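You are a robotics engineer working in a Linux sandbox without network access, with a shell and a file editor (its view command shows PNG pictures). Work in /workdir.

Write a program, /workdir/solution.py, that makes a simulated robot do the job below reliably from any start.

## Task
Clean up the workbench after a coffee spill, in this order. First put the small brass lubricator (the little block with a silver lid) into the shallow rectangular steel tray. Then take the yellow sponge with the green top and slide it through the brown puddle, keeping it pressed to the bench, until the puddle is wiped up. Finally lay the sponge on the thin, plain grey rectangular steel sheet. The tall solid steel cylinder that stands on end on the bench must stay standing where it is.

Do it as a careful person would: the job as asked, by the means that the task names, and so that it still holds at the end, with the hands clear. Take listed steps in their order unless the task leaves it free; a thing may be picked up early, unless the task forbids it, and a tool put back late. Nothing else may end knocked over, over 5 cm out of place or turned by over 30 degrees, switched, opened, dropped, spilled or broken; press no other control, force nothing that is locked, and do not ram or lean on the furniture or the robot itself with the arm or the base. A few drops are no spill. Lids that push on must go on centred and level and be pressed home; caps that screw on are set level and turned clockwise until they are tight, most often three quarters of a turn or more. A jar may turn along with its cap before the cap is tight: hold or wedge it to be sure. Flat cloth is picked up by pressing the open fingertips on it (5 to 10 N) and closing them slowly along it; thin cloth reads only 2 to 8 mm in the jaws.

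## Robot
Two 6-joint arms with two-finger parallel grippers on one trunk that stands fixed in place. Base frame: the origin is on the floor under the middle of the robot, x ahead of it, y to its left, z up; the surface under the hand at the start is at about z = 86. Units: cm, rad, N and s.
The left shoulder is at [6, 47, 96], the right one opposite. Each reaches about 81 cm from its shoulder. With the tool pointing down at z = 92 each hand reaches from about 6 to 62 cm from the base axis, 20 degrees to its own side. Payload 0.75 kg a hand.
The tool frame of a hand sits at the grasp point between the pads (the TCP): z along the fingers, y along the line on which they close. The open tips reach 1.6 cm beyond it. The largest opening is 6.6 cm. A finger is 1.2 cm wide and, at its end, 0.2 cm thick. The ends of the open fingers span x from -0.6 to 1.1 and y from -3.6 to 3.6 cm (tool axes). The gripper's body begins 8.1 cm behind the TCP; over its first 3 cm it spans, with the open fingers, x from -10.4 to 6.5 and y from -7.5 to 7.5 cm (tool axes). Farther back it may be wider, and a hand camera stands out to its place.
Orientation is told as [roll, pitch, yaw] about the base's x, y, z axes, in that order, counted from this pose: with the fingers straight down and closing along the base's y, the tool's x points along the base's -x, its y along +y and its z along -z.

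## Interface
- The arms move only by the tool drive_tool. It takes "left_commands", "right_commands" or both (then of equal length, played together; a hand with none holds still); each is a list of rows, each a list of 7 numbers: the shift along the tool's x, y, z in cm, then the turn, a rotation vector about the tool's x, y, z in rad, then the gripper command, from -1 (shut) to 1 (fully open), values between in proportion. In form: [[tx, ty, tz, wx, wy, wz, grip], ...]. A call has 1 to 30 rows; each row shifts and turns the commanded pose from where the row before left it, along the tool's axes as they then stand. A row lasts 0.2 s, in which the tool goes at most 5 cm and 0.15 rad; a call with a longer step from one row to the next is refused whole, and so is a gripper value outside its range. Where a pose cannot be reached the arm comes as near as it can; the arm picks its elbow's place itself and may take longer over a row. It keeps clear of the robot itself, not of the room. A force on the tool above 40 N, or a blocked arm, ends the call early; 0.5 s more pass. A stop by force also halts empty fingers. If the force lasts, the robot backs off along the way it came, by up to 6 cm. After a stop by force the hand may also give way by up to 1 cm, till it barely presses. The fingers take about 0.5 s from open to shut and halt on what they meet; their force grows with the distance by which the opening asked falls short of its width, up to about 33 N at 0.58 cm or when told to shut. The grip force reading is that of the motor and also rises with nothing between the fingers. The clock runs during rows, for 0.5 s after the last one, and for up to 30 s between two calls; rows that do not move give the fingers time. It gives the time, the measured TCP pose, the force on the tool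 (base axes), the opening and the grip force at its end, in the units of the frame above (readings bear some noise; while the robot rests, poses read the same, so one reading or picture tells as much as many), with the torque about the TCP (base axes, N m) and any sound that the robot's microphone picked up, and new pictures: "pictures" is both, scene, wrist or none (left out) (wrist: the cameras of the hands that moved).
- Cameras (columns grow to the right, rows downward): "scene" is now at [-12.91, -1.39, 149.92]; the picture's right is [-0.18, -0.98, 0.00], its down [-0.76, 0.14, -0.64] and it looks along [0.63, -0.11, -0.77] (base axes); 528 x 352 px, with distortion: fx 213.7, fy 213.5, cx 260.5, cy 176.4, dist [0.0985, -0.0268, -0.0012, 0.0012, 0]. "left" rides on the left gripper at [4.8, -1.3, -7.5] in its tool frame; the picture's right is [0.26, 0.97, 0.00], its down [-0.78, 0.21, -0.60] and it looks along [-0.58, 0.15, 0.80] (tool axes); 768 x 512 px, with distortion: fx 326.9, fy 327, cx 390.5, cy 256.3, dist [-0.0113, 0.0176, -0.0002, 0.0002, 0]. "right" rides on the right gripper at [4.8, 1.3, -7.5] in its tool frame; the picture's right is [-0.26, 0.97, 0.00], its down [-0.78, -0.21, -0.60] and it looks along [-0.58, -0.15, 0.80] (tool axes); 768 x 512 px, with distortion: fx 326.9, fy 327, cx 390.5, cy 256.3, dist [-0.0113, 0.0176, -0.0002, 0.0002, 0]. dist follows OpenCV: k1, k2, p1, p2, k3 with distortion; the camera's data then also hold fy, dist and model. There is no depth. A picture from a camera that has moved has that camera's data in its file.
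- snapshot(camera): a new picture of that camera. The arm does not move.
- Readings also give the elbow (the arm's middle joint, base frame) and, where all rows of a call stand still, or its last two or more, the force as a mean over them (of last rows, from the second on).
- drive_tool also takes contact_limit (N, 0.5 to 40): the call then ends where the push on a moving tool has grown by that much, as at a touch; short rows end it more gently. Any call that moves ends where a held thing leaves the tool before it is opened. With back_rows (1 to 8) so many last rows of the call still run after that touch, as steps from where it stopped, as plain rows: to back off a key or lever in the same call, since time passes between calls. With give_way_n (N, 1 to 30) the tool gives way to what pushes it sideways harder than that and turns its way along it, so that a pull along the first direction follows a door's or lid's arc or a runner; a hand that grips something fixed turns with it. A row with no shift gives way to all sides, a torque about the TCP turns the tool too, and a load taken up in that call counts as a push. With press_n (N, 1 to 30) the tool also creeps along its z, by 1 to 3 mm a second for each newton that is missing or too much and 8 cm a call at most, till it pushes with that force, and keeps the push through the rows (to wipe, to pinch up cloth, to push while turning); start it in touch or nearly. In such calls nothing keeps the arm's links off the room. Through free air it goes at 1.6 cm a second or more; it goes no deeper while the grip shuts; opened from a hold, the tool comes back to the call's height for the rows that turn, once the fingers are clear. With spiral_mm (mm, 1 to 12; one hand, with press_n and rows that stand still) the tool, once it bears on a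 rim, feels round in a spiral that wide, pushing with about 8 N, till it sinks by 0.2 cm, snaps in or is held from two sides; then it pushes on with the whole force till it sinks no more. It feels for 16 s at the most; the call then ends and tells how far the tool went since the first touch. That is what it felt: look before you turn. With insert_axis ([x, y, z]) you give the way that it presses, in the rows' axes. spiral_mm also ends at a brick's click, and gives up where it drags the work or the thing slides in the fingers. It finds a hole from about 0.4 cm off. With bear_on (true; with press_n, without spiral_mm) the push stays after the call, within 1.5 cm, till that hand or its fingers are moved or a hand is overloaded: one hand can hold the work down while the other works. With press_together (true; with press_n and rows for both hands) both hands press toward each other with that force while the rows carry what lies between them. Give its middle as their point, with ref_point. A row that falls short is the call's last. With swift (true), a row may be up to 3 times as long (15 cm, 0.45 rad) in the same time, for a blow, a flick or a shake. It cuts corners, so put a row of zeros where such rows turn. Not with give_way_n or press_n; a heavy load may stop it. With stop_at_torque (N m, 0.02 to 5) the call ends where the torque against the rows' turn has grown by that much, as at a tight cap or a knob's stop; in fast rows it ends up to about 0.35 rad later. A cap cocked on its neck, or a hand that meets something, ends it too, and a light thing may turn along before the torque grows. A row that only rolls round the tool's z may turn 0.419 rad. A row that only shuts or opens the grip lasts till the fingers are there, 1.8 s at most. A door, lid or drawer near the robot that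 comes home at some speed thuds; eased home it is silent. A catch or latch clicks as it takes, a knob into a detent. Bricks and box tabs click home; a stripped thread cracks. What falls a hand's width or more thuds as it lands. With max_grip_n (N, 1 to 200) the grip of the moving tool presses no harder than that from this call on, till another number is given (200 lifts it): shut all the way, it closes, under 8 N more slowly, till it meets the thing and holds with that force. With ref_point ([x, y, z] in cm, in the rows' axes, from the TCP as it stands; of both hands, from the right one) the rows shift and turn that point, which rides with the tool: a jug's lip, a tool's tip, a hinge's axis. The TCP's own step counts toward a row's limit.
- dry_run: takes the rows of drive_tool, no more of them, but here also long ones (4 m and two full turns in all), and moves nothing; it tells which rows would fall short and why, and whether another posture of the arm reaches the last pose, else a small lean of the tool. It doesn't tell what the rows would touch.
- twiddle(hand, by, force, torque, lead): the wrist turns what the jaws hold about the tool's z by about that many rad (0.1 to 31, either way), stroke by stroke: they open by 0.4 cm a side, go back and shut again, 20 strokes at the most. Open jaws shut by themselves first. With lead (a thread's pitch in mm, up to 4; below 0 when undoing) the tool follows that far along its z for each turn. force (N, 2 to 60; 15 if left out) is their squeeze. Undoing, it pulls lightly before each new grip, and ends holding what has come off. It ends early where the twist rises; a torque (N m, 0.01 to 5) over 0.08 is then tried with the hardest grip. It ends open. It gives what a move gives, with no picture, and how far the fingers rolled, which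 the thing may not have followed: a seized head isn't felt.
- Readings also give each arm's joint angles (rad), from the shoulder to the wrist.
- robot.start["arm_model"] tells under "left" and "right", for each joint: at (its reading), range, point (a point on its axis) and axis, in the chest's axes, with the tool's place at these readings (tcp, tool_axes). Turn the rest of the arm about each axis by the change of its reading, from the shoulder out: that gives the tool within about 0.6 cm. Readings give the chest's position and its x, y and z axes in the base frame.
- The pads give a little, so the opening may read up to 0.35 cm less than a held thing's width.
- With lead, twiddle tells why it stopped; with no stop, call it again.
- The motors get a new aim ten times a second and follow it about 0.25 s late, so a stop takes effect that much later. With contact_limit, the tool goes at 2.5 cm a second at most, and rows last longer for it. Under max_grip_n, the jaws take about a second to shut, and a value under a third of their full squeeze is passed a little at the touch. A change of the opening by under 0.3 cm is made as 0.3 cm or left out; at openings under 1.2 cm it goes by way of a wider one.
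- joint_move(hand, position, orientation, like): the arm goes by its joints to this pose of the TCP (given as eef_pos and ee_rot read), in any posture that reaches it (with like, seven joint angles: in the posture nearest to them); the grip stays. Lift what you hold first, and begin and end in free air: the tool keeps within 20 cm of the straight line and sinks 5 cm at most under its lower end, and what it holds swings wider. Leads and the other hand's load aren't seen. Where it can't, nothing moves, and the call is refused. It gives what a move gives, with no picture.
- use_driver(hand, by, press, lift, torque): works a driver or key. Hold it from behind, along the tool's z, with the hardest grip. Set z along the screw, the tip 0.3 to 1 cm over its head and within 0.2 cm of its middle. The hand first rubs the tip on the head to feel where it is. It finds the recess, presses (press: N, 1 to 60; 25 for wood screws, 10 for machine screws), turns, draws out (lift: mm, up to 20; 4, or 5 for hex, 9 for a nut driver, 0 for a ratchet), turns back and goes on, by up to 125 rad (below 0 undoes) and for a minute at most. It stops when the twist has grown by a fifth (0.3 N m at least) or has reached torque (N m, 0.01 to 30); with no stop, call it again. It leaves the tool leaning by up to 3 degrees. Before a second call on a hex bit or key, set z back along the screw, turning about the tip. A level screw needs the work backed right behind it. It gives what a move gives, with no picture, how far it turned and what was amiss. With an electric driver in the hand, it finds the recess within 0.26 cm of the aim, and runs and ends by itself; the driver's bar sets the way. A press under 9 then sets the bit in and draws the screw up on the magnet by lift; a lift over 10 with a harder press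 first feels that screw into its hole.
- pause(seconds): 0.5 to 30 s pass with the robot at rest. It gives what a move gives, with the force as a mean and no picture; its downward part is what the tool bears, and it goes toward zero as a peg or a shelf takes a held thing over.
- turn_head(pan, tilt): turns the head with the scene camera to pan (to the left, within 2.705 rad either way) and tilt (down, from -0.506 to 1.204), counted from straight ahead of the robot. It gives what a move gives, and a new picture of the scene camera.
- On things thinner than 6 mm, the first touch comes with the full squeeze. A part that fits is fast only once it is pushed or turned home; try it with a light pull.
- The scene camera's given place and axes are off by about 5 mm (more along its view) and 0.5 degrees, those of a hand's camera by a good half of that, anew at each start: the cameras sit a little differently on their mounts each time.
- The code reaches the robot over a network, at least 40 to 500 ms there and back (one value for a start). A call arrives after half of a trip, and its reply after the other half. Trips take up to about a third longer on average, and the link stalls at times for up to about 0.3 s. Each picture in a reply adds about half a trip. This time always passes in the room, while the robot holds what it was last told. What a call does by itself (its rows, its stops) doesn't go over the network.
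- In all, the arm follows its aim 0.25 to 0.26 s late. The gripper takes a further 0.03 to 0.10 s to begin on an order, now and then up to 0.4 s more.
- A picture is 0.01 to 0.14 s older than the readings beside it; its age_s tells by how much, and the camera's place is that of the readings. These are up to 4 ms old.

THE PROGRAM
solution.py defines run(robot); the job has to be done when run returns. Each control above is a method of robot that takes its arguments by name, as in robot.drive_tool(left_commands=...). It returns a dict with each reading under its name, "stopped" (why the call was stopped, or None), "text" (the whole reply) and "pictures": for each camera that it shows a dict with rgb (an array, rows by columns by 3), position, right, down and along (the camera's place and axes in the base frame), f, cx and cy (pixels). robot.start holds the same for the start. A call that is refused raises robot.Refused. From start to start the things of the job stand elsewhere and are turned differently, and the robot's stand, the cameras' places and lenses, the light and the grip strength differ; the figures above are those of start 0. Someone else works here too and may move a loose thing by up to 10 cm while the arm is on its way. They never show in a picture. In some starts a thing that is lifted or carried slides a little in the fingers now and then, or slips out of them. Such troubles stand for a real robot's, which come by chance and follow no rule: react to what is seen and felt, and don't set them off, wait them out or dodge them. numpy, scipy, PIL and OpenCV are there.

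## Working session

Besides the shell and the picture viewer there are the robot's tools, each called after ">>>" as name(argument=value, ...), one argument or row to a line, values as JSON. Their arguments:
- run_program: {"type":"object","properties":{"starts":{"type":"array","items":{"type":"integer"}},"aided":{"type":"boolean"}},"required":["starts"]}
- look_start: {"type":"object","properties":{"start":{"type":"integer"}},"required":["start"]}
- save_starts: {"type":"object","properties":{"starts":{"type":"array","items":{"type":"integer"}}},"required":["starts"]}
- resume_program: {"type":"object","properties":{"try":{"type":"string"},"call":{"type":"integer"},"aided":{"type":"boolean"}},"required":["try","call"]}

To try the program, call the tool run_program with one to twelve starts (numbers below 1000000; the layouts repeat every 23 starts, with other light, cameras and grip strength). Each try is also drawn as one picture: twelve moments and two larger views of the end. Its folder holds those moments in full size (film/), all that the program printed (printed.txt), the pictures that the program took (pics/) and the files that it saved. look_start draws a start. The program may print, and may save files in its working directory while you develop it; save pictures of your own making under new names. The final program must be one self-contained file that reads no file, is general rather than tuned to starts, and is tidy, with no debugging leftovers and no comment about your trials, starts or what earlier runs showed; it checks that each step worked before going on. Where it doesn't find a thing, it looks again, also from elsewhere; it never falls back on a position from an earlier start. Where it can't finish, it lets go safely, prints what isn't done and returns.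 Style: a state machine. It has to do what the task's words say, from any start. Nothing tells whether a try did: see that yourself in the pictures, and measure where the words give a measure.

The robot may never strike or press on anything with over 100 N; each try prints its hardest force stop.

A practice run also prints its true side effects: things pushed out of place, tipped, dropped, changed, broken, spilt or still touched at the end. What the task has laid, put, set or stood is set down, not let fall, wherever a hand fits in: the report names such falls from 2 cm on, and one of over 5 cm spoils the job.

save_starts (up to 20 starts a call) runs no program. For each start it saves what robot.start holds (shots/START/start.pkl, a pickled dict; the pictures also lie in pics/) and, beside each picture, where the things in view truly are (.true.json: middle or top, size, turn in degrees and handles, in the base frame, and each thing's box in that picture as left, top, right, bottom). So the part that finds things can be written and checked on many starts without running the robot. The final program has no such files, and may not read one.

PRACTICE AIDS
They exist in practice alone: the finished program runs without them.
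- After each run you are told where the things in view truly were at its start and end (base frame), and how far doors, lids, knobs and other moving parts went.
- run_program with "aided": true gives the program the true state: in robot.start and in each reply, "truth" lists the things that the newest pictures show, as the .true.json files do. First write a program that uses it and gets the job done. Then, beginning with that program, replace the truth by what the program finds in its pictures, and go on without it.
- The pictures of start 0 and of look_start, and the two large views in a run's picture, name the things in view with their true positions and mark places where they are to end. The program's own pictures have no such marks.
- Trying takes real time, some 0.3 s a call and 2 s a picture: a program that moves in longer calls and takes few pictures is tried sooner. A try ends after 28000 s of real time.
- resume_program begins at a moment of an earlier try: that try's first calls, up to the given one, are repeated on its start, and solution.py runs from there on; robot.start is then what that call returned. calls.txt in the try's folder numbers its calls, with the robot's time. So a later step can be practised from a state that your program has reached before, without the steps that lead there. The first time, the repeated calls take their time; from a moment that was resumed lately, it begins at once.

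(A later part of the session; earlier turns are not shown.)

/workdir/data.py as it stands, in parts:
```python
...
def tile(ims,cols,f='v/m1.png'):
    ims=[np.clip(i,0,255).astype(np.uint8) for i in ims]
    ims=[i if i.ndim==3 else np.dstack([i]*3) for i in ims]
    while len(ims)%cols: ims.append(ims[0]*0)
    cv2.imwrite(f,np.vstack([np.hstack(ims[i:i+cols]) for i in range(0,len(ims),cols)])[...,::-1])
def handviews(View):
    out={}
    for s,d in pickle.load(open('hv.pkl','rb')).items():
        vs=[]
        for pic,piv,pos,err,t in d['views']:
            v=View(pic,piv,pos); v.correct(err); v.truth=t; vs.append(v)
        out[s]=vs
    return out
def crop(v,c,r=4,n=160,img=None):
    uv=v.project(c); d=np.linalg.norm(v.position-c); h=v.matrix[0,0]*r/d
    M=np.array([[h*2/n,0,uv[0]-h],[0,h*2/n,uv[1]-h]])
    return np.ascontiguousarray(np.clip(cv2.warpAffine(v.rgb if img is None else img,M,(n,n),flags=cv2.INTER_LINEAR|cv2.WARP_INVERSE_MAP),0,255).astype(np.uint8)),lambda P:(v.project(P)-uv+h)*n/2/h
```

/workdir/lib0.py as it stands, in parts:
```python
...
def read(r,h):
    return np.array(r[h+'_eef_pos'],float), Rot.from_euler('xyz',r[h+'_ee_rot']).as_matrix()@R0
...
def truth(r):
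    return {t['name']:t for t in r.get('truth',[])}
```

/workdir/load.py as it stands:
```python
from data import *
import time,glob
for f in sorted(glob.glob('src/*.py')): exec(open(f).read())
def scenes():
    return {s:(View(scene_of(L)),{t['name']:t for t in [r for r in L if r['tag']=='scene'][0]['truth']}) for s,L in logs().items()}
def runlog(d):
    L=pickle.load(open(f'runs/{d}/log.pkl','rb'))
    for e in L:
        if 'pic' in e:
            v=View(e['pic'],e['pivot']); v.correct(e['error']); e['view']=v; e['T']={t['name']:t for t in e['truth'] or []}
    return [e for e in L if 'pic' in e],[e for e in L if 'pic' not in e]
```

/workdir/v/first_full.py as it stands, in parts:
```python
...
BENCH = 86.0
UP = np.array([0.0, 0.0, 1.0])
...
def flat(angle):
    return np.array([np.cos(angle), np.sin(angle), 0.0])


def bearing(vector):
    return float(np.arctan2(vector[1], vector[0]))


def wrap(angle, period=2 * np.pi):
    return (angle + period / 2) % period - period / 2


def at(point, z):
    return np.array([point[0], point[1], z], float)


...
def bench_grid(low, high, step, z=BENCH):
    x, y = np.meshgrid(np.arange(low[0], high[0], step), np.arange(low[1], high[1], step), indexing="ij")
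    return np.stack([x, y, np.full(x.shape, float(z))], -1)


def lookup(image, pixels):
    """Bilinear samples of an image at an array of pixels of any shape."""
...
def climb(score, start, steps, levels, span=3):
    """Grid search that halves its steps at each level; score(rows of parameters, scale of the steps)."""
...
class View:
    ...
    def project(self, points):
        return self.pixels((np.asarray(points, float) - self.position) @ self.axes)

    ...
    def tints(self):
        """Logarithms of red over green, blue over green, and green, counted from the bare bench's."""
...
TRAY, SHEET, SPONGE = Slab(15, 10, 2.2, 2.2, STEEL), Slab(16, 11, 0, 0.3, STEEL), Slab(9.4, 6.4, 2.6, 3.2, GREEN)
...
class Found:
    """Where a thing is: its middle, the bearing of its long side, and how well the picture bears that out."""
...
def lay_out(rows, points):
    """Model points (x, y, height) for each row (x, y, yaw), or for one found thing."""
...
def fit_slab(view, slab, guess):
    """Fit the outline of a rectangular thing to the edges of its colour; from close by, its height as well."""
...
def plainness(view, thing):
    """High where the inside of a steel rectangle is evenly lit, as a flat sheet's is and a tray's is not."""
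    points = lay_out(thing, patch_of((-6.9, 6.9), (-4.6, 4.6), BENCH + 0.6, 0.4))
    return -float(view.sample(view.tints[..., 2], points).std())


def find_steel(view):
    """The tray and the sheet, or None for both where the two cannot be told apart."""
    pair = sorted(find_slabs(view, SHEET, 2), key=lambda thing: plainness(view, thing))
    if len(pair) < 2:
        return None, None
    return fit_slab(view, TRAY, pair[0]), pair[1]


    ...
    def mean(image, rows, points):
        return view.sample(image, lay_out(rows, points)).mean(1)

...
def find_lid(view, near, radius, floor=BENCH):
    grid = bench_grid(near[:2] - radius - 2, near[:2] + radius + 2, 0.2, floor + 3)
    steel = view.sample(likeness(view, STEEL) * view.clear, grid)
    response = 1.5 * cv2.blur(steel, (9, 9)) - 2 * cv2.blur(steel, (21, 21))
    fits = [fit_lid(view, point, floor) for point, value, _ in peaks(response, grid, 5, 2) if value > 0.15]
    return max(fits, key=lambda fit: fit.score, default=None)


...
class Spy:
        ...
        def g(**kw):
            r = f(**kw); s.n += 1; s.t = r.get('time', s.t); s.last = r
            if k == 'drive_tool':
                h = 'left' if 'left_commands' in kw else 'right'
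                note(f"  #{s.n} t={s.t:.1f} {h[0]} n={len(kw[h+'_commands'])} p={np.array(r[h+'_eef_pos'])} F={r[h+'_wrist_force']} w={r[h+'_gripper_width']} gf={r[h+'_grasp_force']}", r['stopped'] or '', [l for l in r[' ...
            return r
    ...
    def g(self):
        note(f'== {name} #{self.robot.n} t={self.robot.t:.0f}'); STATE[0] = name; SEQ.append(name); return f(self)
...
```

View /workdir/runs/012_start4/mont.png

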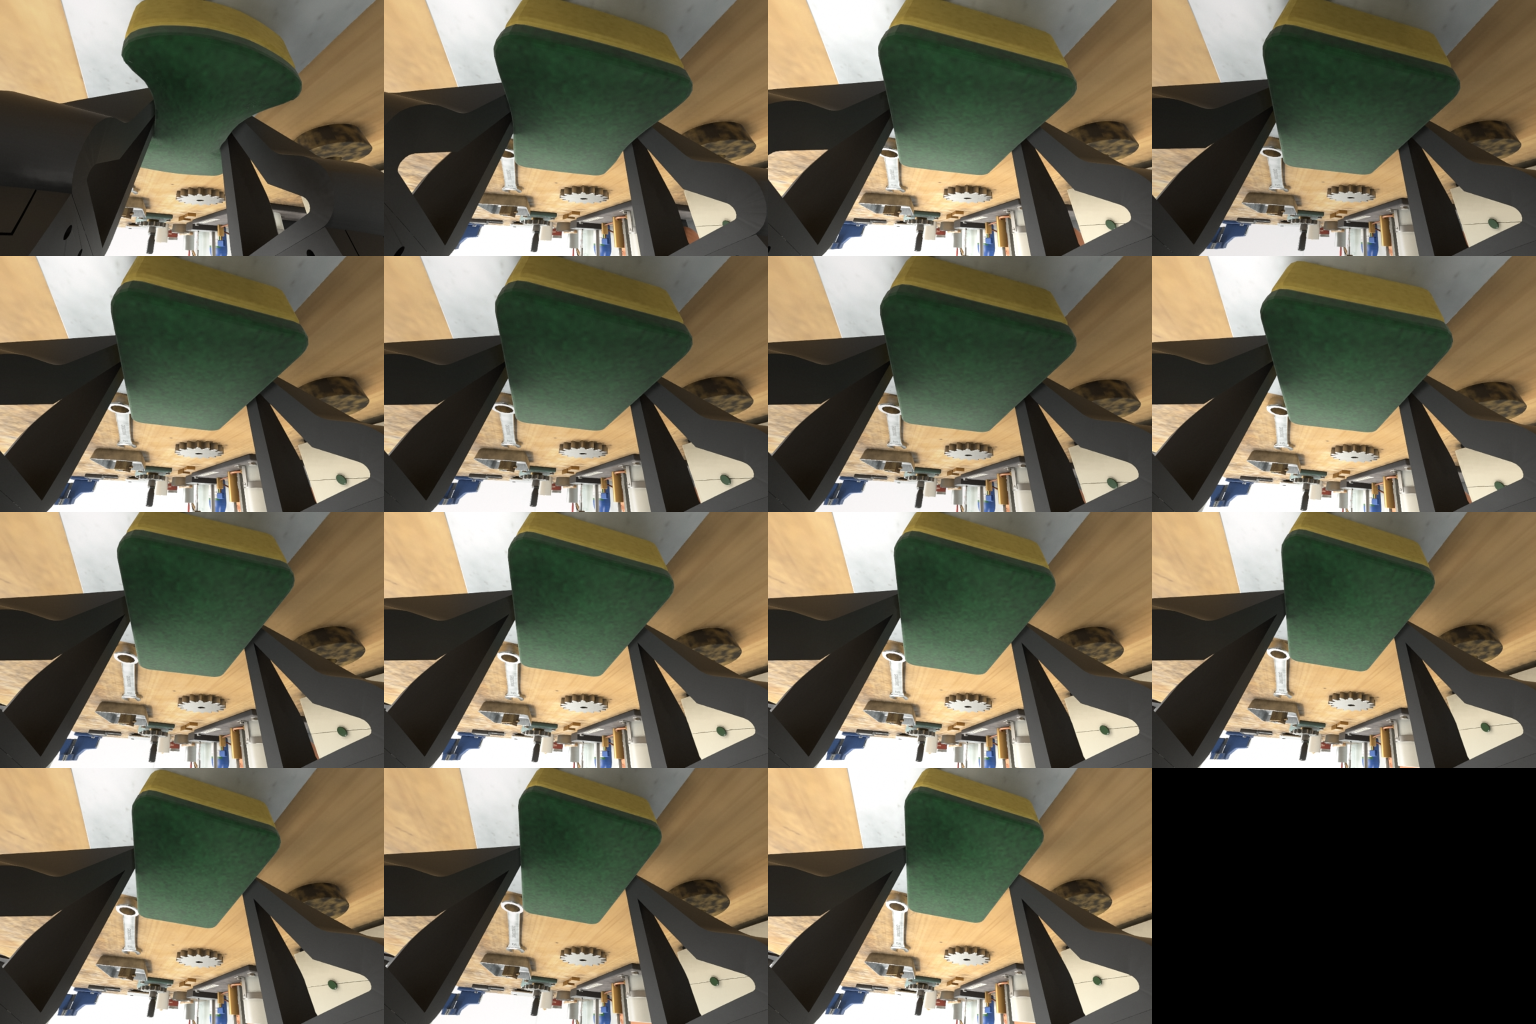

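```bash
cd /workdir && cat > t23.py <<'EOF'
exec(open('load.py').read())
np.set_printoptions(precision=2, suppress=True, linewidth=200)
import sys
for d in sys.argv[1:]:
    V,_=runlog(d); print(d)
    for i,e in enumerate(V):
        if e['state'] in ('take_sponge','lay_sponge') and 'sponge' in e['T'] and e['kind']!='scene':
            t=e['T']['sponge']; c=np.array(t['corners']); 
            s=c[1]-c[0] if np.linalg.norm((c[1]-c[0])[:2])>np.linalg.norm((c[2]-c[1])[:2]) else c[2]-c[1]
            f=fit_slab(e['view'],SPONGE,Found(at(t['centre'],t['top_z']),bearing(s),0))
            print(' ',i,e['state'],'pose',e['pose'],'err',e['error'][:3],np.degrees(e['error'][3:]),'fit-true',f.centre-at(t['centre'],t['top_z']),round(np.degrees(wrap(f.yaw-bearing(s),np.pi)),1),round(f.score,2),'true',t['centre'],t['top_z'])
EOF
python t23.py 010_start0 011_start1 011_start11 011_start14 011_start16 011_start4; for d in 010_start0 011_start1 011_start11 011_start14 011_start16; do echo $d; grep -B0 -A14 '== lay_sponge' runs/$d/dev.txt | tail -8 | cut -c1-110; done
```

```text
010_start0
  7 take_sponge pose [ 35.04  27.85 103.24  -0.6   -0.05   0.05] err [0.35 1.18 0.13] [4.42 0.26 0.55] fit-true [-0.16  0.59  0.  ] 0.3 1.0 true [38.0, 23.9, 87.6] 89.2
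  8 take_sponge pose [35.57 25.85 95.71 -0.73  0.28 -0.03] err [ 0.13  0.93 -0.29] [ 3.86  1.25 -0.69] fit-true [-0.02  0.51 -0.14] 0.3 0.95 true [38.0, 23.9, 87.6] 89.2
  9 take_sponge pose [37.23 24.75 90.38 -0.71  0.31 -0.01] err [ 0.04  0.76 -0.28] [ 3.52  1.66 -1.15] fit-true [-0.06  0.54 -0.04] 0.4 0.81 true [38.0, 23.9, 87.6] 89.2
  11 lay_sponge pose [53.9  18.21 91.96 -1.56  0.31 -0.01] err [ 0.04  0.76 -0.28] [ 3.52  1.66 -1.15] fit-true [-0.63 -0.83 -4.27] 5.5 0.2 true [53.7, 17.5, 91.7] 93.5
  12 lay_sponge pose [53.29 18.15 89.7  -1.56  0.3  -0.04] err [ 0.04  0.76 -0.28] [ 3.52  1.66 -1.15] fit-true [ 0.19  0.49 -0.15] -0.6 0.56 true [53.0, 16.6, 88.1] 89.9
011_start1
  7 take_sponge pose [ 32.91  20.04 103.32  -0.83   0.02   0.  ] err [ 0.85 -0.28 -0.03] [-0.52 -1.23 -2.19] fit-true [1.   0.02 0.  ] -0.1 1.0 true [33.7, 17.5, 87.6] 89.2
  8 take_sponge pose [32.55 15.51 96.37  0.73  0.3   0.02] err [ 0.81 -0.42 -0.03] [ 0.31 -0.6  -2.36] fit-true [ 0.96 -0.14 -0.06] 0.0 0.96 true [33.7, 17.5, 87.6] 89.2
  9 take_sponge pose [34.06 16.84 90.27  0.74  0.3  -0.  ] err [ 0.88 -0.35 -0.09] [ 0.42 -0.55 -2.3 ] fit-true [ 0.97 -0.13 -0.08] 0.0 0.87 true [33.7, 17.5, 87.6] 89.2
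  11 lay_sponge pose [52.11 15.78 91.58  0.01  0.27  0.03] err [ 0.88 -0.35 -0.09] [ 0.42 -0.55 -2.3 ] fit-true [ 0.   -0.29 -1.38] 0.6 0.5 true [51.7, 16.8, 89.1] 91.9
011_start11
  9 take_sponge pose [ 35.34  26.75 103.55  -0.58  -0.01  -0.08] err [-0.05  0.45  0.37] [-3.15  2.66  1.41] fit-true [0.38 0.58 0.  ] 0.1 1.0 true [38.1, 23.6, 87.6] 89.2
  10 take_sponge pose [38.2  27.08 96.44 -1.32  0.31 -0.02] err [0.35 0.71 0.55] [-3.48  2.66  2.19] fit-true [ 0.44  0.63 -0.04] 0.0 0.97 true [38.1, 23.6, 87.6] 89.2
  11 take_sponge pose [38.38 25.19 90.09 -1.31  0.3   0.01] err [0.43 0.84 0.39] [-2.76  2.53  3.15] fit-true [ 0.43  0.62 -0.03] 0.2 0.88 true [38.1, 23.6, 87.6] 89.2
  13 lay_sponge pose [54.41 19.18 91.57 -0.02  0.26  0.01] err [0.43 0.84 0.39] [-2.76  2.53  3.15] fit-true [ 0.87  0.12 -1.47] 1.8 0.37 true [54.7, 19.4, 88.8] 91.3
011_start14
  11 take_sponge pose [ 31.29  40.91 103.59  -0.3   -0.    -0.02] err [0.11 1.62 0.46] [-0.03  0.28 -0.01] fit-true [0.2  1.56 0.  ] 0.8 1.0 true [34.3, 36.8, 87.6] 89.2
  12 take_sponge pose [34.69 41.24 96.15 -1.58  0.3   0.  ] err [0.21 1.67 0.3 ] [0.06 0.23 0.01] fit-true [0.23 1.54 0.03] 0.5 0.99 true [34.3, 36.8, 87.6] 89.2
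  13 take_sponge pose [34.64 39.29 90.46 -1.58  0.31  0.01] err [0.22 1.63 0.17] [-0.01  0.24 -0.07] fit-true [0.25 1.58 0.01] 0.6 0.88 true [34.3, 36.8, 87.6] 89.2
  15 lay_sponge pose [56.83 21.65 91.57 -0.05  0.27  0.01] err [0.22 1.63 0.17] [-0.01  0.24 -0.07] fit-true [ 0.46  1.27 -2.42] 0.6 0.35 true [57.2, 20.8, 88.9] 91.6
011_start16
  7 take_sponge pose [ 29.57  20.96 103.14  -0.78   0.05  -0.05] err [-0.87 -0.7   0.01] [-3.64 -0.42  0.93] fit-true [-0.55  0.09  0.  ] 0.5 0.97 true [33.6, 18.9, 87.6] 89.2
  8 take_sponge pose [35.88 24.35 96.45 -2.    0.53  0.  ] err [-0.4  -0.35  0.08] [-2.42 -1.46  2.62] fit-true [-0.62 -0.17 -0.31] 0.6 0.86 true [33.6, 18.9, 87.6] 89.2
  9 take_sponge pose [33.72 20.22 90.18 -2.02  0.55  0.01] err [-0.33 -0.34 -0.08] [-2.31 -1.59  2.88] fit-true [-0.55 -0.09 -0.29] 0.5 0.72 true [33.6, 18.9, 87.6] 89.2
  11 lay_sponge pose [59.04 16.87 91.96 -1.46  0.54 -0.04] err [-0.33 -0.34 -0.08] [-2.31 -1.59  2.88] fit-true [-0.32 -0.35 -0.8 ] 0.6 0.68 true [59.5, 15.0, 87.9] 89.5
011_start4
  7 take_sponge pose [ 42.5   36.05 103.45  -0.34   0.01   0.09] err [0.78 0.97 0.39] [ 5.25 -2.34 -1.05] fit-true [0.92 0.72 0.  ] -0.1 0.97 true [44.1, 32.9, 87.6] 89.2
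  8 take_sponge pose [44.27 37.25 96.57 -1.37  0.3  -0.06] err [0.61 1.84 0.51] [ 4.88  1.   -1.88] fit-true [0.85 1.65 0.81] 0.3 0.94 true [44.1, 32.9, 87.6] 89.2
  9 take_sponge pose [44.59 34.97 90.   -1.37  0.31  0.01] err [0.42 1.51 0.18] [ 4.47  0.94 -2.68] fit-true [0.8  1.5  0.54] 0.5 0.73 true [44.1, 32.9, 87.6] 89.2
  11 lay_sponge pose [56.43 20.92 91.58 -1.5   0.28 -0.04] err [0.42 1.51 0.18] [ 4.47  0.94 -2.68] fit-true [ 0.49  1.32 -0.71] -2.0 0.59 true [55.5, 18.5, 88.6] 91.0
010_start0
  #91 t=127.2 l n=1 p=[53.87 16.85 90.52] F=[5.3, -1.5, 5.2] w=4.07 gf=4.9  
  #92 t=128.1 l n=1 p=[53.75 16.62 90.25] F=[2.8, 0.2, 5.2] w=4.07 gf=5.5  
  #93 t=129.1 l n=1 p=[53.85 16.53 90.02] F=[4.3, -0.9, 6.3] w=4.07 gf=5.5  
  #94 t=130.0 l n=1 p=[53.85 16.42 89.86] F=[4.2, -0.6, 7.0] w=4.09 gf=5.9  
  #95 t=130.9 l n=1 p=[53.88 16.4  89.67] F=[7.7, -1.9, 9.6] w=4.09 gf=6.1  
  #96 t=133.3 l n=7 p=[53.7  16.34 89.2 ] F=[4.5, -1.3, 6.3] w=6.6 gf=0.6  
  #97 t=134.8 l n=4 p=[53.27 17.58 91.61] F=[-2.9, 0.1, -8.5] w=6.6 gf=0.1  
   track_slab (array([53.2 , 17.08, 89.74]), 93, 0.57)
011_start1
  #114 t=147.9 l n=1 p=[51.83 16.35 89.6 ] F=[-15.6, 10.8, 1.6] w=3.48 gf=8.1  
  #115 t=148.8 l n=1 p=[51.91 16.26 89.45] F=[-15.7, 10.2, 2.7] w=3.49 gf=7.2  
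  #116 t=149.9 l n=1 p=[52.06 16.24 89.3 ] F=[-14.2, 9.2, 3.7] w=3.49 gf=8.0  
  #117 t=150.9 l n=1 p=[52.22 16.19 89.23] F=[-7.7, 4.1, 6.8] w=3.5 gf=7.8  
  #118 t=151.9 l n=1 p=[52.28 16.2  89.  ] F=[5.0, -5.5, 8.2] w=3.5 gf=7.6  
  #119 t=154.6 l n=7 p=[52.28 16.15 88.98] F=[0.3, -0.3, 0.3] w=6.6 gf=0.0  
  #120 t=155.5 l n=1 p=[52.02 16.47 88.94] F=[4.7, -2.0, -1.2] w=6.6 gf=0.0  
  #121 t=156.4 l n=1 p=[51.73 16.65 89.15] F=[-3.5, 4.0, -7.8] w=6.6 gf=0.0  
011_start11
  #132 t=145.4 l n=1 p=[54.46 18.28 89.06] F=[-15.3, 9.5, 3.1] w=3.76 gf=7.4  
  #133 t=146.2 l n=1 p=[54.68 18.2  88.91] F=[-15.0, 9.1, 4.5] w=3.76 gf=7.6  
  #134 t=146.9 l n=1 p=[54.8  18.16 88.84] F=[-10.2, 5.1, 5.8] w=3.76 gf=7.4  
  #135 t=147.7 l n=1 p=[54.94 18.09 88.8 ] F=[0.3, -2.4, 9.5] w=3.77 gf=8.4  
  #136 t=149.9 l n=7 p=[54.96 18.22 88.32] F=[-2.8, 1.4, 5.4] w=6.56 gf=0.0  
  #137 t=150.7 l n=1 p=[54.74 18.39 88.29] F=[5.9, -2.9, -0.3] w=6.54 gf=0.0  
  #138 t=151.5 l n=1 p=[54.32 18.69 88.29] F=[-1.3, 1.1, -6.8] w=6.56 gf=0.1  
  #139 t=152.2 l n=1 p=[54.6  18.37 89.73] F=[-2.1, 1.8, -7.3] w=6.56 gf=0.2  
011_start14
  #136 t=173.7 l n=1 p=[57.02 20.26 89.24] F=[-19.8, 10.8, -1.7] w=4.19 gf=6.7  
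  #137 t=174.7 l n=1 p=[57.32 20.09 88.99] F=[-20.6, 12.0, -1.2] w=4.19 gf=6.5  
  #138 t=175.6 l n=1 p=[57.45 20.1  88.77] F=[-20.0, 11.0, 0.5] w=4.19 gf=7.1  
  #139 t=176.5 l n=1 p=[57.55 20.08 88.62] F=[-19.5, 9.8, 1.5] w=4.19 gf=6.8  
  #140 t=177.4 l n=1 p=[57.69 20.02 88.5 ] F=[-18.7, 8.9, 3.5] w=4.19 gf=7.1  
  #141 t=180.6 l n=7 p=[57.73 19.99 88.48] F=[6.5, -4.3, 1.5] w=6.6 gf=0.0  
  #142 t=181.5 l n=1 p=[57.5  20.15 88.4 ] F=[-2.2, 2.0, -2.8] w=6.6 gf=0.0  
  #143 t=182.4 l n=1 p=[57.35 20.29 88.8 ] F=[-7.6, 5.4, -7.3] w=6.6 gf=0.0  
011_start16
  #127 t=182.7 l n=1 p=[59.57 16.08 89.49] F=[-30.8, 12.2, -2.1] w=3.4 gf=7.3  
  #128 t=183.8 l n=1 p=[59.52 15.93 89.4 ] F=[-20.8, 10.2, 1.8] w=3.4 gf=7.5  
  #129 t=184.8 l n=1 p=[59.66 15.7  89.15] F=[-28.8, 13.3, 1.5] w=3.44 gf=8.0  
  #130 t=185.9 l n=1 p=[59.7  15.53 89.  ] F=[-24.5, 12.1, 3.4] w=3.44 gf=7.8  
  #131 t=187.2 l n=1 p=[59.76 15.45 88.87] F=[-25.6, 12.6, 3.9] w=3.45 gf=8.8  
  #132 t=188.4 l n=1 p=[59.83 15.19 88.87] F=[6.7, -1.1, 9.7] w=3.44 gf=8.4  
  #133 t=190.9 l n=7 p=[59.53 14.96 88.02] F=[9.0, -2.7, 4.6] w=6.6 gf=0.1  
  #134 t=192.0 l n=1 p=[59.33 15.26 87.79] F=[21.8, -10.2, 0.0] w=6.6 gf=0.1  
```

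```bash
cd /workdir && cat > t24.py <<'EOF'
exec(open('load.py').read())
ims=[]
for d in '011_start1 011_start11 011_start14 011_start16 011_start4'.split():
    V,_=runlog(d)
    for i,e in enumerate(V):
        if e['state']=='lay_sponge': print(d,e['pose'].round(2),e['T']['sponge']); ims.append(cv2.resize(e['pic']['rgb'],(512,341),interpolation=cv2.INTER_AREA))
    print('   end',V[-1]['T'].get('sponge'), V[-1]['T'].get('steel tender panel'))
tile(ims,3)
EOF
python t24.py
```

```text
011_start1 [52.11 15.78 91.58  0.01  0.27  0.03] {'name': 'sponge', 'centre': [51.7, 16.8, 89.1], 'corners': [[56.2, 13.6, 88.9], [56.1, 20.1, 89.0], [47.1, 20.0, 89.4], [47.3, 13.4, 89.2]], 'top_z': 91.9}
   end {'name': 'sponge', 'centre': [51.4, 17.7, 87.9], 'corners': [[55.9, 14.8, 88.0], [55.8, 20.8, 89.2], [46.8, 20.6, 89.2], [46.9, 14.7, 86.6]], 'top_z': 89.5} {'name': 'steel tender panel', 'centre': [51.1, 16.1, 86.1], 'size': [16.0, 11.0, 0.3], 'yaw': -176.0, 'tilt': 0, 'foot_top_z': [86.0, 86.3]}
011_start11 [54.41 19.18 91.57 -0.02  0.26  0.01] {'name': 'sponge', 'centre': [54.7, 19.4, 88.8], 'corners': [[59.3, 22.5, 88.3], [50.3, 22.8, 88.6], [50.1, 16.3, 89.1], [59.1, 16.0, 89.0]], 'top_z': 91.3}
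   end {'name': 'sponge', 'centre': [54.2, 20.8, 87.9], 'corners': [[58.8, 18.0, 89.2], [58.5, 24.0, 89.2], [49.5, 23.6, 89.2], [49.8, 17.6, 89.2]], 'top_z': 89.5} {'name': 'steel tender panel', 'centre': [53.9, 18.5, 86.1], 'size': [16.0, 11.0, 0.3], 'yaw': -2.0, 'tilt': 0, 'foot_top_z': [86.0, 86.3]}
011_start14 [56.83 21.65 91.57 -0.05  0.27  0.01] {'name': 'sponge', 'centre': [57.2, 20.8, 88.9], 'corners': [[61.8, 23.8, 88.7], [52.9, 24.3, 88.9], [52.6, 17.8, 89.1], [61.5, 17.3, 88.9]], 'top_z': 91.6}
   end {'name': 'sponge', 'centre': [56.9, 21.9, 87.9], 'corners': [[61.3, 18.8, 89.2], [61.4, 24.8, 89.2], [52.5, 25.0, 86.6], [52.3, 19.0, 88.0]], 'top_z': 89.5} {'name': 'steel tender panel', 'centre': [57.2, 20.3, 86.1], 'size': [16.0, 11.0, 0.3], 'yaw': -1.0, 'tilt': 0, 'foot_top_z': [86.0, 86.3]}
011_start16 [59.04 16.87 91.96 -1.46  0.54 -0.04] {'name': 'sponge', 'centre': [59.5, 15.0, 87.9], 'corners': [[63.1, 11.0, 88.0], [61.8, 19.8, 89.2], [55.9, 19.0, 89.2], [57.1, 10.1, 89.2]], 'top_z': 89.5}
   end {'name': 'sponge', 'centre': [59.5, 15.0, 87.9], 'corners': [[63.1, 11.0, 88.0], [61.8, 19.8, 89.2], [55.9, 19.0, 89.2], [57.1, 10.1, 89.2]], 'top_z': 89.5} {'name': 'steel tender panel', 'centre': [60.0, 14.0, 86.1], 'size': [16.0, 11.0, 0.3], 'yaw': -90.0, 'tilt': 0, 'foot_top_z': [86.0, 86.3]}
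011_start4 [56.43 20.92 91.58 -1.5   0.28 -0.04] {'name': 'sponge', 'centre': [55.5, 18.5, 88.6], 'corners': [[59.1, 14.3, 89.0], [58.4, 23.2, 89.0], [52.0, 22.8, 88.2], [52.6, 13.8, 88.2]], 'top_z': 91.0}
   end {'name': 'sponge', 'centre': [55.5, 18.5, 88.6], 'corners': [[59.1, 14.3, 89.0], [58.4, 23.2, 89.0], [52.0, 22.8, 88.2], [52.6, 13.8, 88.2]], 'top_z': 91.0} {'name': 'steel tender panel', 'centre': [53.8, 18.8, 86.1], 'size': [16.0, 11.0, 0.3], 'yaw': -90.0, 'tilt': 0, 'foot_top_z': [86.0, 86.3]}
```

View /workdir/v/m1.png

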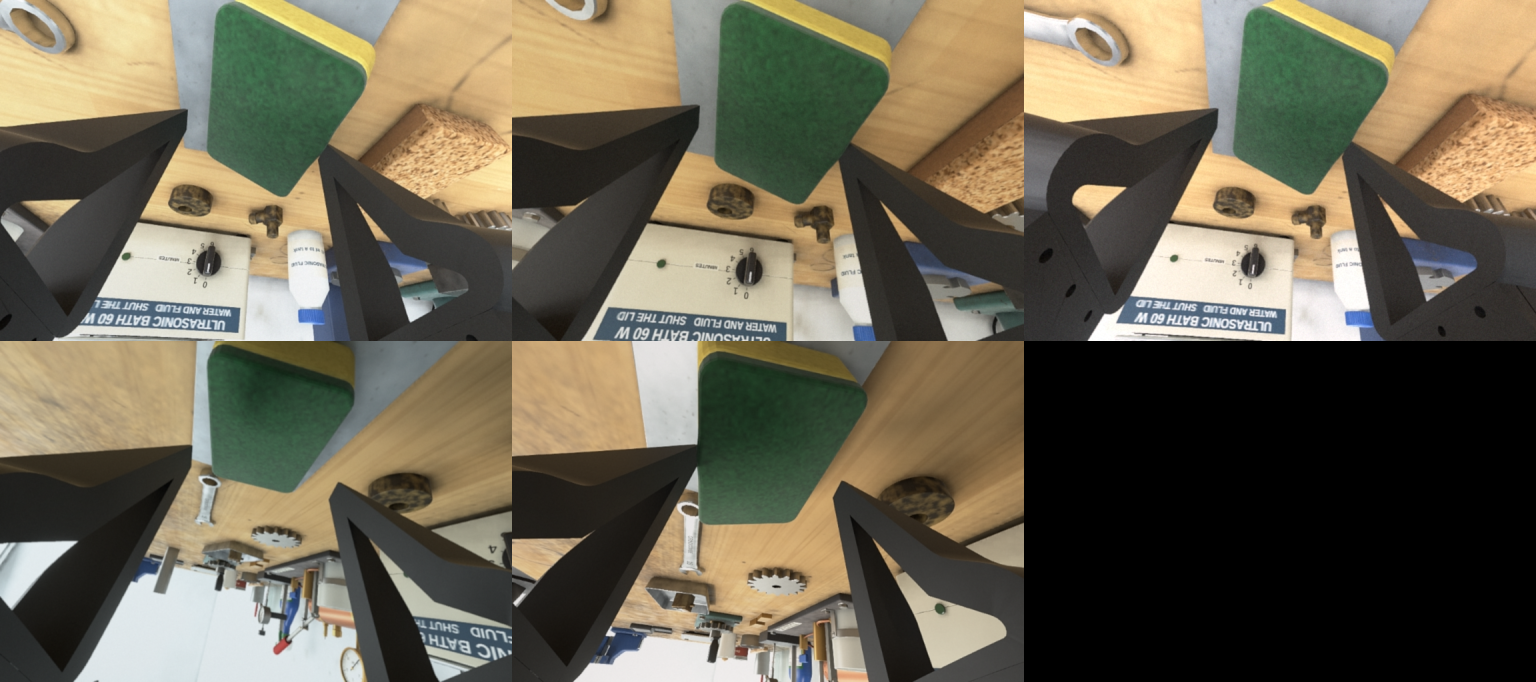

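```bash
cd /workdir && awk '/== put_block/,/== survey/' runs/011_start16/dev.txt | cut -c1-110 | sed -n '8,40p'; grep -i -m2 -h "reach" runs/011_start19/printed.txt runs/011_start19/dev.txt | cut -c1-400; cat > t25.py <<'EOF'
exec(open('load.py').read())
np.set_printoptions(precision=2, suppress=True, linewidth=200)
import glob
P=[]
for f in glob.glob('shots/*/start.pkl'):
    s=pickle.load(open(f,'rb')); P.append([*s['left_eef_pos'],*s['right_eef_pos'],*s['left_ee_rot'],*s['right_ee_rot']])
P=np.array(P); print(len(P)); print(P.min(0)); print(P.max(0))
R=[]
for k,(v,T) in scenes().items():
    t,s=find_steel(v); R.append([plainness(v,t),plainness(v,s),t.score,s.score,*T['steel parts tray']['centre'][:2],*T['steel tender panel']['centre'][:2],*T['sponge']['centre'][:2],*T['brass lubricator']['centre'][:2]])
R=np.array(R); print(R.min(0)); print(R.max(0))
V,_=runlog('011_start16')
for e in V:
    if e['state']=='put_block': print(e['pose'],e['T']['steel parts tray'],e['T'].get('brass lubricator'))
EOF
python t25.py
```

```text
  #31 t=46.9 r n=3 p=[ 45.35 -18.52  94.88] F=[-13.1, -10.2, -3.9] w=2.34 gf=26.8  
  #32 t=48.4 r n=3 p=[ 50.28 -21.34  93.7 ] F=[-14.4, -9.6, -2.6] w=2.34 gf=27.3  
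  #33 t=49.9 r n=3 p=[ 55.28 -24.32  93.22] F=[-18.1, -8.8, -3.3] w=2.34 gf=27.6  
  #34 t=51.4 r n=3 p=[ 60.13 -27.3   92.96] F=[-21.3, -6.3, -5.0] w=2.34 gf=26.7  
  #35 t=52.9 r n=3 p=[ 63.57 -29.41  92.91] F=[-24.8, -7.6, -4.8] w=2.34 gf=26.3  
   track_slab None
  #37 t=54.6 r n=1 p=[ 63.84 -29.33  91.99] F=[-23.0, -7.1, -1.8] w=2.34 gf=26.6  
  #38 t=55.8 r n=1 p=[ 64.43 -29.27  91.19] F=[-23.3, -6.4, -2.0] w=2.34 gf=27.2  
  #39 t=57.0 r n=1 p=[ 64.83 -29.29  90.38] F=[-24.0, -6.2, -1.7] w=2.34 gf=27.2  
  #40 t=58.1 r n=1 p=[ 65.16 -29.19  89.63] F=[-23.4, -7.3, -0.9] w=2.34 gf=27.0  
  #41 t=59.2 r n=1 p=[ 65.29 -29.21  89.35] F=[-24.7, -6.4, -1.2] w=2.34 gf=27.0  
  #42 t=60.3 r n=1 p=[ 65.55 -29.22  89.07] F=[-25.4, -7.5, -1.9] w=2.34 gf=27.3  
  #43 t=61.4 r n=1 p=[ 65.71 -29.21  88.96] F=[-24.2, -6.8, 0.3] w=2.34 gf=27.2  
  #44 t=62.5 r n=1 p=[ 65.85 -29.2   88.96] F=[-15.3, -4.1, 2.2] w=2.34 gf=26.5  
  #45 t=63.5 r n=1 p=[ 66.07 -29.19  88.91] F=[11.4, 4.8, 8.5] w=2.34 gf=26.8  
  #46 t=66.0 r n=7 p=[ 65.99 -29.2   88.76] F=[2.1, 1.1, 6.4] w=3.94 gf=0.2  
  #47 t=67.2 r n=1 p=[ 65.62 -29.33  88.31] F=[14.1, 3.8, -0.5] w=3.94 gf=0.3  
  #48 t=68.3 r n=1 p=[ 65.31 -29.45  88.75] F=[-7.5, -2.2, -6.8] w=3.94 gf=0.0  
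  #49 t=69.5 r n=1 p=[ 65.45 -29.32  90.11] F=[-6.8, -2.6, -7.3] w=3.94 gf=0.1  
  #50 t=70.6 r n=1 p=[ 65.15 -29.26  90.84] F=[12.9, 3.8, -5.0] w=3.94 gf=0.1  
  #51 t=71.7 r n=1 p=[ 64.74 -29.32  91.91] F=[0.8, -0.7, -8.7] w=3.94 gf=0.2  
  #52 t=72.8 r n=1 p=[ 64.58 -29.39  92.69] F=[4.3, 1.5, -7.8] w=3.94 gf=0.2  
  #53 t=74.7 r n=4 p=[ 59.81 -31.36  97.75] F=[25.7, 6.6, 3.5] w=6.6 gf=0.1  
   track_slab (array([ 65.57, -28.96,  89.04]), 69, 0.94)
== survey #54 t=75
take_block: the place is out of safe reach
take_block: the place is out of safe reach
  #1 t=1.5 l n=14 p=[ 28.71   3.57 111.51] F=[-3.9, 9.7, -3.2] w=6.6 gf=0.1  ['left hand out of reach, approached as far as the arm can: row 3 (row 3: joint 5 at its end (1 is at the shoulder); short by 2.0 cm and 0.0 rad)']
  #4 t=7.2 l n=26 p=[ 28.74   3.42 111.47] F=[0.6, 1.4, 2.5] w=6.6 gf=0.1  ['left hand out of reach, approached as far as the arm can: row 1 (row 1: joint 5 at its end (1 is at the shoulder); short by 4.2 cm and 0.0 rad)']
40
[ 25.91   3.46 106.66  25.97 -73.92 105.42   0.01   0.    -0.    -0.01   0.    -0.  ]
[ 34.58  23.61 111.68  34.38  -8.07 114.56   0.01   0.01   0.     0.03   0.02   0.  ]
[ -0.18  -0.03   0.56   0.81  44.8  -32.7   51.1    9.    27.6    8.6   28.   -24.1 ]
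[ -0.1   -0.02   0.89   0.95  66.7  -17.    60.1   25.3   44.1   36.8   45.5    4.8 ]
[ 63.66 -28.87  91.35   0.09   0.41   0.01] {'name': 'steel parts tray', 'centre': [65.8, -29.5, 87.1], 'size': [15.0, 10.0, 2.2], 'yaw': 69.0, 'tilt': 0, 'foot_top_z': [86.0, 88.2]} {'name': 'brass lubricator', 'centre': [64.6, -29.0, 91.9], 'size': [2.4, 3.8, 3.0], 'yaw': -86.0, 'tilt': 3, 'foot_top_z': [90.3, 93.6]}
[ 59.81 -30.78  96.18   0.29   0.36   0.01] {'name': 'steel parts tray', 'centre': [65.8, -29.5, 87.1], 'size': [15.0, 10.0, 2.2], 'yaw': 69.0, 'tilt': 0, 'foot_top_z': [86.0, 88.2]} {'name': 'brass lubricator', 'centre': [67.0, -28.7, 87.9], 'size': [2.4, 3.8, 3.0], 'yaw': -86.0, 'tilt': 0, 'foot_top_z': [86.4, 89.4]}
```

```bash
cd /workdir && cat data.py | cut -c1-220; cat t17.py | cut -c1-200
```

```text
import pickle,glob,re,numpy as np,cv2
from dev import shot
np.set_printoptions(precision=2,suppress=True,linewidth=200)
def logs():
    out={0:pickle.load(open('runs/004_start0/log.pkl','rb'))}
    for f in sorted(glob.glob('runs/00[67]_start*/log.pkl')):
        out[int(re.search(r'start(\d+)',f).group(1))]=pickle.load(open(f,'rb'))
    return dict(sorted(out.items()))
def scene_of(L): return [r for r in L if r['tag']=='scene'][0]['pictures']['scene']
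def topview(v,lo,hi,step,z=86,img=None):
    from numpy import stack,meshgrid,arange
    X,Y=meshgrid(arange(hi[0],lo[0],-step),arange(hi[1],lo[1],-step),indexing='ij')
    return v.sample(v.rgb if img is None else img,stack([X,Y,np.full(X.shape,float(z))],-1))
def tile(ims,cols,f='v/m1.png'):
    ims=[np.clip(i,0,255).astype(np.uint8) for i in ims]
    ims=[i if i.ndim==3 else np.dstack([i]*3) for i in ims]
    while len(ims)%cols: ims.append(ims[0]*0)
    cv2.imwrite(f,np.vstack([np.hstack(ims[i:i+cols]) for i in range(0,len(ims),cols)])[...,::-1])
def handviews(View):
    out={}
    for s,d in pickle.load(open('hv.pkl','rb')).items():
        vs=[]
        for pic,piv,pos,err,t in d['views']:
            v=View(pic,piv,pos); v.correct(err); v.truth=t; vs.append(v)
        out[s]=vs
    return out
def crop(v,c,r=4,n=160,img=None):
    uv=v.project(c); d=np.linalg.norm(v.position-c); h=v.matrix[0,0]*r/d
    M=np.array([[h*2/n,0,uv[0]-h],[0,h*2/n,uv[1]-h]])
    return np.ascontiguousarray(np.clip(cv2.warpAffine(v.rgb if img is None else img,M,(n,n),flags=cv2.INTER_LINEAR|cv2.WARP_INVERSE_MAP),0,255).astype(np.uint8)),lambda P:(v.project(P)-uv+h)*n/2/h
exec(open('load.py').read())
for s,vs in handviews(View).items():
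    print(s,end=' ')
    for v in vs:
        t=v.truth; t0=time.time(); f=find_lid(v,np.array(t['centre']),20); 
        y=np.radians(t['yaw'])+np.pi/2
        print((f.centre-t['centre'])[:2].round(1),'%.0f'%np.degrees(wrap(f.yaw-y)),end=' | ')
    print('%.2f'%(time.time()-t0))
```

```bash
cd /workdir && cat > t26.py <<'EOF'
exec(open('load.py').read())
BLOCK_SHAPES = ((2.3, 2.8, 2.8), (2.8, 2.8, 2.3))
def fit_box(view, near, radius, floor=BENCH):
    """The lubricator lying on any of its faces, by the sharp edges of a box of its size."""
    signs = np.array([row for row in itertools.product((-1, 0, 1), repeat=3) if np.count_nonzero(row) == 2])
    along = (signs == 0)[:, None] * np.linspace(-0.7, 0.7, 5)[:, None]
    light = view.tints[..., 2]
    pixel = np.linalg.norm(view.position - near) / view.matrix[0, 0]

    @functools.cache
    def slopes(scale):
        width = max(0.8, 0.2 * scale / pixel)
        smooth = cv2.GaussianBlur(light, (0, 0), width) - cv2.GaussianBlur(light, (0, 0), 3 * width)
        return np.stack(np.gradient(smooth)[::-1], -1) * width * view.clear[..., None]

    def score(rows, scale, size):
        points = lay_out(rows, ((signs[:, None] + along + UP) * size / 2 + floor * UP).reshape(-1, 3)).reshape(len(rows), 12, 5, 3)
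        eye = (view.position - np.c_[rows[:, :2], np.full(len(rows), floor + size[2] / 2)])
        cos, sin = np.cos(rows[:, 2]), np.sin(rows[:, 2])
        eye = np.stack([cos * eye[:, 0] + sin * eye[:, 1], cos * eye[:, 1] - sin * eye[:, 0], eye[:, 2]], -1)
        faces = (eye[:, None] * signs > size / 2).sum(-1)
        uv = view.project(points)
        way = uv[:, :, -1] - uv[:, :, 0]
        length = np.linalg.norm(way, axis=-1)
        normal = way[..., ::-1] * [1, -1] / (length[..., None] + 1e-6)
        normal *= np.sign((normal * (uv[:, :, 2] - uv.mean((1, 2))[:, None])).sum(-1, keepdims=True))
        step = np.tanh((lookup(slopes(scale), uv) * normal[:, :, None]).sum(-1) / 0.04).mean(-1)
        weight = length * (faces == 1)
        return (step * weight).sum(1) / weight.sum(1)

    spots = bench_grid(near[:2] - radius, near[:2] + radius, 0.3)[..., :2].reshape(-1, 2)
    rows = np.array([[*spot, yaw] for spot in spots for yaw in np.arange(6) * np.pi / 12])
    rough = score(rows, 1.0, np.full(3, 2.6))
    fits = [(*climb(functools.partial(score, size=np.array(size)), row + [0, 0, turn], np.array([0.15, 0.15, 0.1]), 3, span=2), size)
            for row in rows[np.argsort(-rough)[:2]] for size, turn in zip(BLOCK_SHAPES + BLOCK_SHAPES[:1], (0, 0, np.pi / 2))]
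    best, top, size = max(fits, key=lambda fit: fit[1])
    return Found(at(best, floor + 1.5), best[2], top)
if __name__=='__main__':
  rng=np.random.default_rng(0)
  for s,vs in handviews(View).items():
    print(s,end=' ')
    for v in vs:
        t=v.truth; c=np.array(t['centre']); t0=time.time(); f=fit_box(v,c+[1,-2,0],6); l=find_lid(v,c,3)
        a=rng.uniform(0,6.28); g=fit_box(v,c+11*flat(a),5)
        print((f.centre-l.centre)[:2].round(1),'%.0f %.2f no:%.2f'%(np.degrees(wrap(f.yaw-l.yaw,np.pi/2)),f.score,g.score),end=' | ')
    print('%.2f'%(time.time()-t0))
EOF
python t26.py
```

```text
1 [ 0.5 -0.6] 7 0.39 no:0.24 | [ 0.6 -0.4] 1 0.34 no:0.09 | [0.2 0.2] 0 0.37 no:0.15 | 0.23
2 [-0.2  0.9] 0 0.42 no:0.18 | [-0.1 -0.6] 28 0.22 no:0.13 | [ 7.6 -6.2] -11 0.21 no:0.18 | 0.23
3 [-0.6  0.1] -3 0.40 no:0.17 | [2.3 2.9] -1 0.21 no:0.15 | [1.9 2.2] 0 0.32 no:0.05 | 0.24
4 [-0.4 -0.4] 0 0.34 no:0.32 | [ 0.1 -0. ] 5 0.39 no:0.14 | [-0.3 -0.2] -1 0.36 no:0.18 | 0.22
5 [ 0.8 -0.1] 0 0.38 no:0.20 | [ 0.  -0.1] 1 0.33 no:0.22 | [ 0.  -0.2] 1 0.34 no:0.12 | 0.22
6 [-0.4 -0.4] -6 0.27 no:0.10 | [-0.1 -0.2] -3 0.27 no:0.20 | [ 0.5 -1.1] 3 0.26 no:0.07 | 0.23
7 [-0.1  0.6] -0 0.50 no:0.20 | [-0.1  0.8] 1 0.41 no:0.25 | [0.  0.8] -5 0.38 no:0.14 | 0.28
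8 [-0.3  0.8] -1 0.32 no:0.37 | [ 0.1 -0.7] -38 0.23 no:0.08 | [ 0.2 -0.6] 37 0.23 no:0.05 | 0.24
9 [ 0.2 -0. ] 2 0.55 no:0.24 | [-0.3 -0.5] -12 0.38 no:0.20 | [-0.3 -0.3] -12 0.40 no:0.28 | 0.22
10 [ 0.1 -0.7] 5 0.44 no:0.24 | [-0.1 -0.7] 5 0.26 no:0.12 | [-0.3 -0.6] 2 0.29 no:0.08 | 0.24
11 [ 0.2 -0.3] -3 0.42 no:0.19 | [ 0.1 -0.2] 3 0.34 no:0.12 | [-0.1 -0.1] -2 0.25 no:0.07 | 0.21
12 [ 0.6 -0.2] 8 0.35 no:0.12 | [-0.2  0.1] -7 0.26 no:0.09 | [-0.1  0. ] -6 0.25 no:0.10 | 0.21
13 [ 0.3 -0.4] 11 0.35 no:0.17 | [ 0.6 -0.2] 12 0.25 no:0.30 | [0.1 0.1] -3 0.31 no:0.22 | 0.22
14 [ 0.3 -0.7] 4 0.47 no:0.30 | [ 0.2 -0.1] 6 0.39 no:0.18 | [ 0.1 -0. ] 6 0.42 no:0.10 | 0.21
15 [ 0.5 -0.7] 1 0.41 no:0.13 | [ 0.4 -0.6] 2 0.34 no:0.17 | [ 0.7 -0.4] 3 0.29 no:0.22 | 0.21
16 [-0.3  0.3] 1 0.47 no:0.12 | [-0.2 -0. ] -2 0.43 no:0.12 | [-0.2  0. ] 4 0.38 no:0.10 | 0.22
17 [-0.7  0.4] -2 0.38 no:0.26 | [-0.6  0.4] 0 0.23 no:0.26 | [-0.3  0.7] -8 0.23 no:0.13 | 0.23
18 [-0.3 -0.1] 1 0.59 no:0.24 | [0.1 0. ] 1 0.39 no:0.16 | [3.5 2.9] -5 0.39 no:0.24 | 0.22
19 [0.1 0.6] -0 0.51 no:0.23 | [0.2 0.6] -0 0.46 no:0.15 | [0.2 0.6] -4 0.37 no:0.08 | 0.23
20 [-0.7 -0.9] 2 0.26 no:0.41 | [-0.3 -0.9] -19 0.27 no:0.17 | [ 0.1 -0.1] 1 0.26 no:0.22 | 0.24
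21 [ 0.1 -0.7] 0 0.39 no:0.24 | [ 0.1 -0.4] 1 0.27 no:0.18 | [-0.2 -0.4] -4 0.30 no:0.15 | 0.27
22 [0.2 1.3] -2 0.36 no:0.17 | [ 0.3 -0.6] 2 0.27 no:0.15 | [ 0.1 -0.4] 9 0.28 no:0.07 | 0.25/workdir/t26.py:29: RuntimeWarning: invalid value encountered in divide
  return (step * weight).sum(1) / weight.sum(1)
```

```bash
cd /workdir && cat > t27.py <<'EOF'
exec(open('load.py').read())
ims=[]
for s,vs in list(handviews(View).items())[:21:2]:
    for v in vs[:3:2]:
        c=np.array(v.truth['centre']); a,_=crop(v,c,4,130); ims.append(a)
        t=v.tints; img=128+np.stack([t[...,0]*500,t[...,1]*300,t[...,2]*120],-1)
        ims.append(crop(v,c,4,130,img=np.dstack([img[...,0]]*3))[0]); ims.append(crop(v,c,4,130,img=np.dstack([img[...,1]]*3))[0])
tile(ims,12)
EOF
python t27.py
```

```text
(no output)
```

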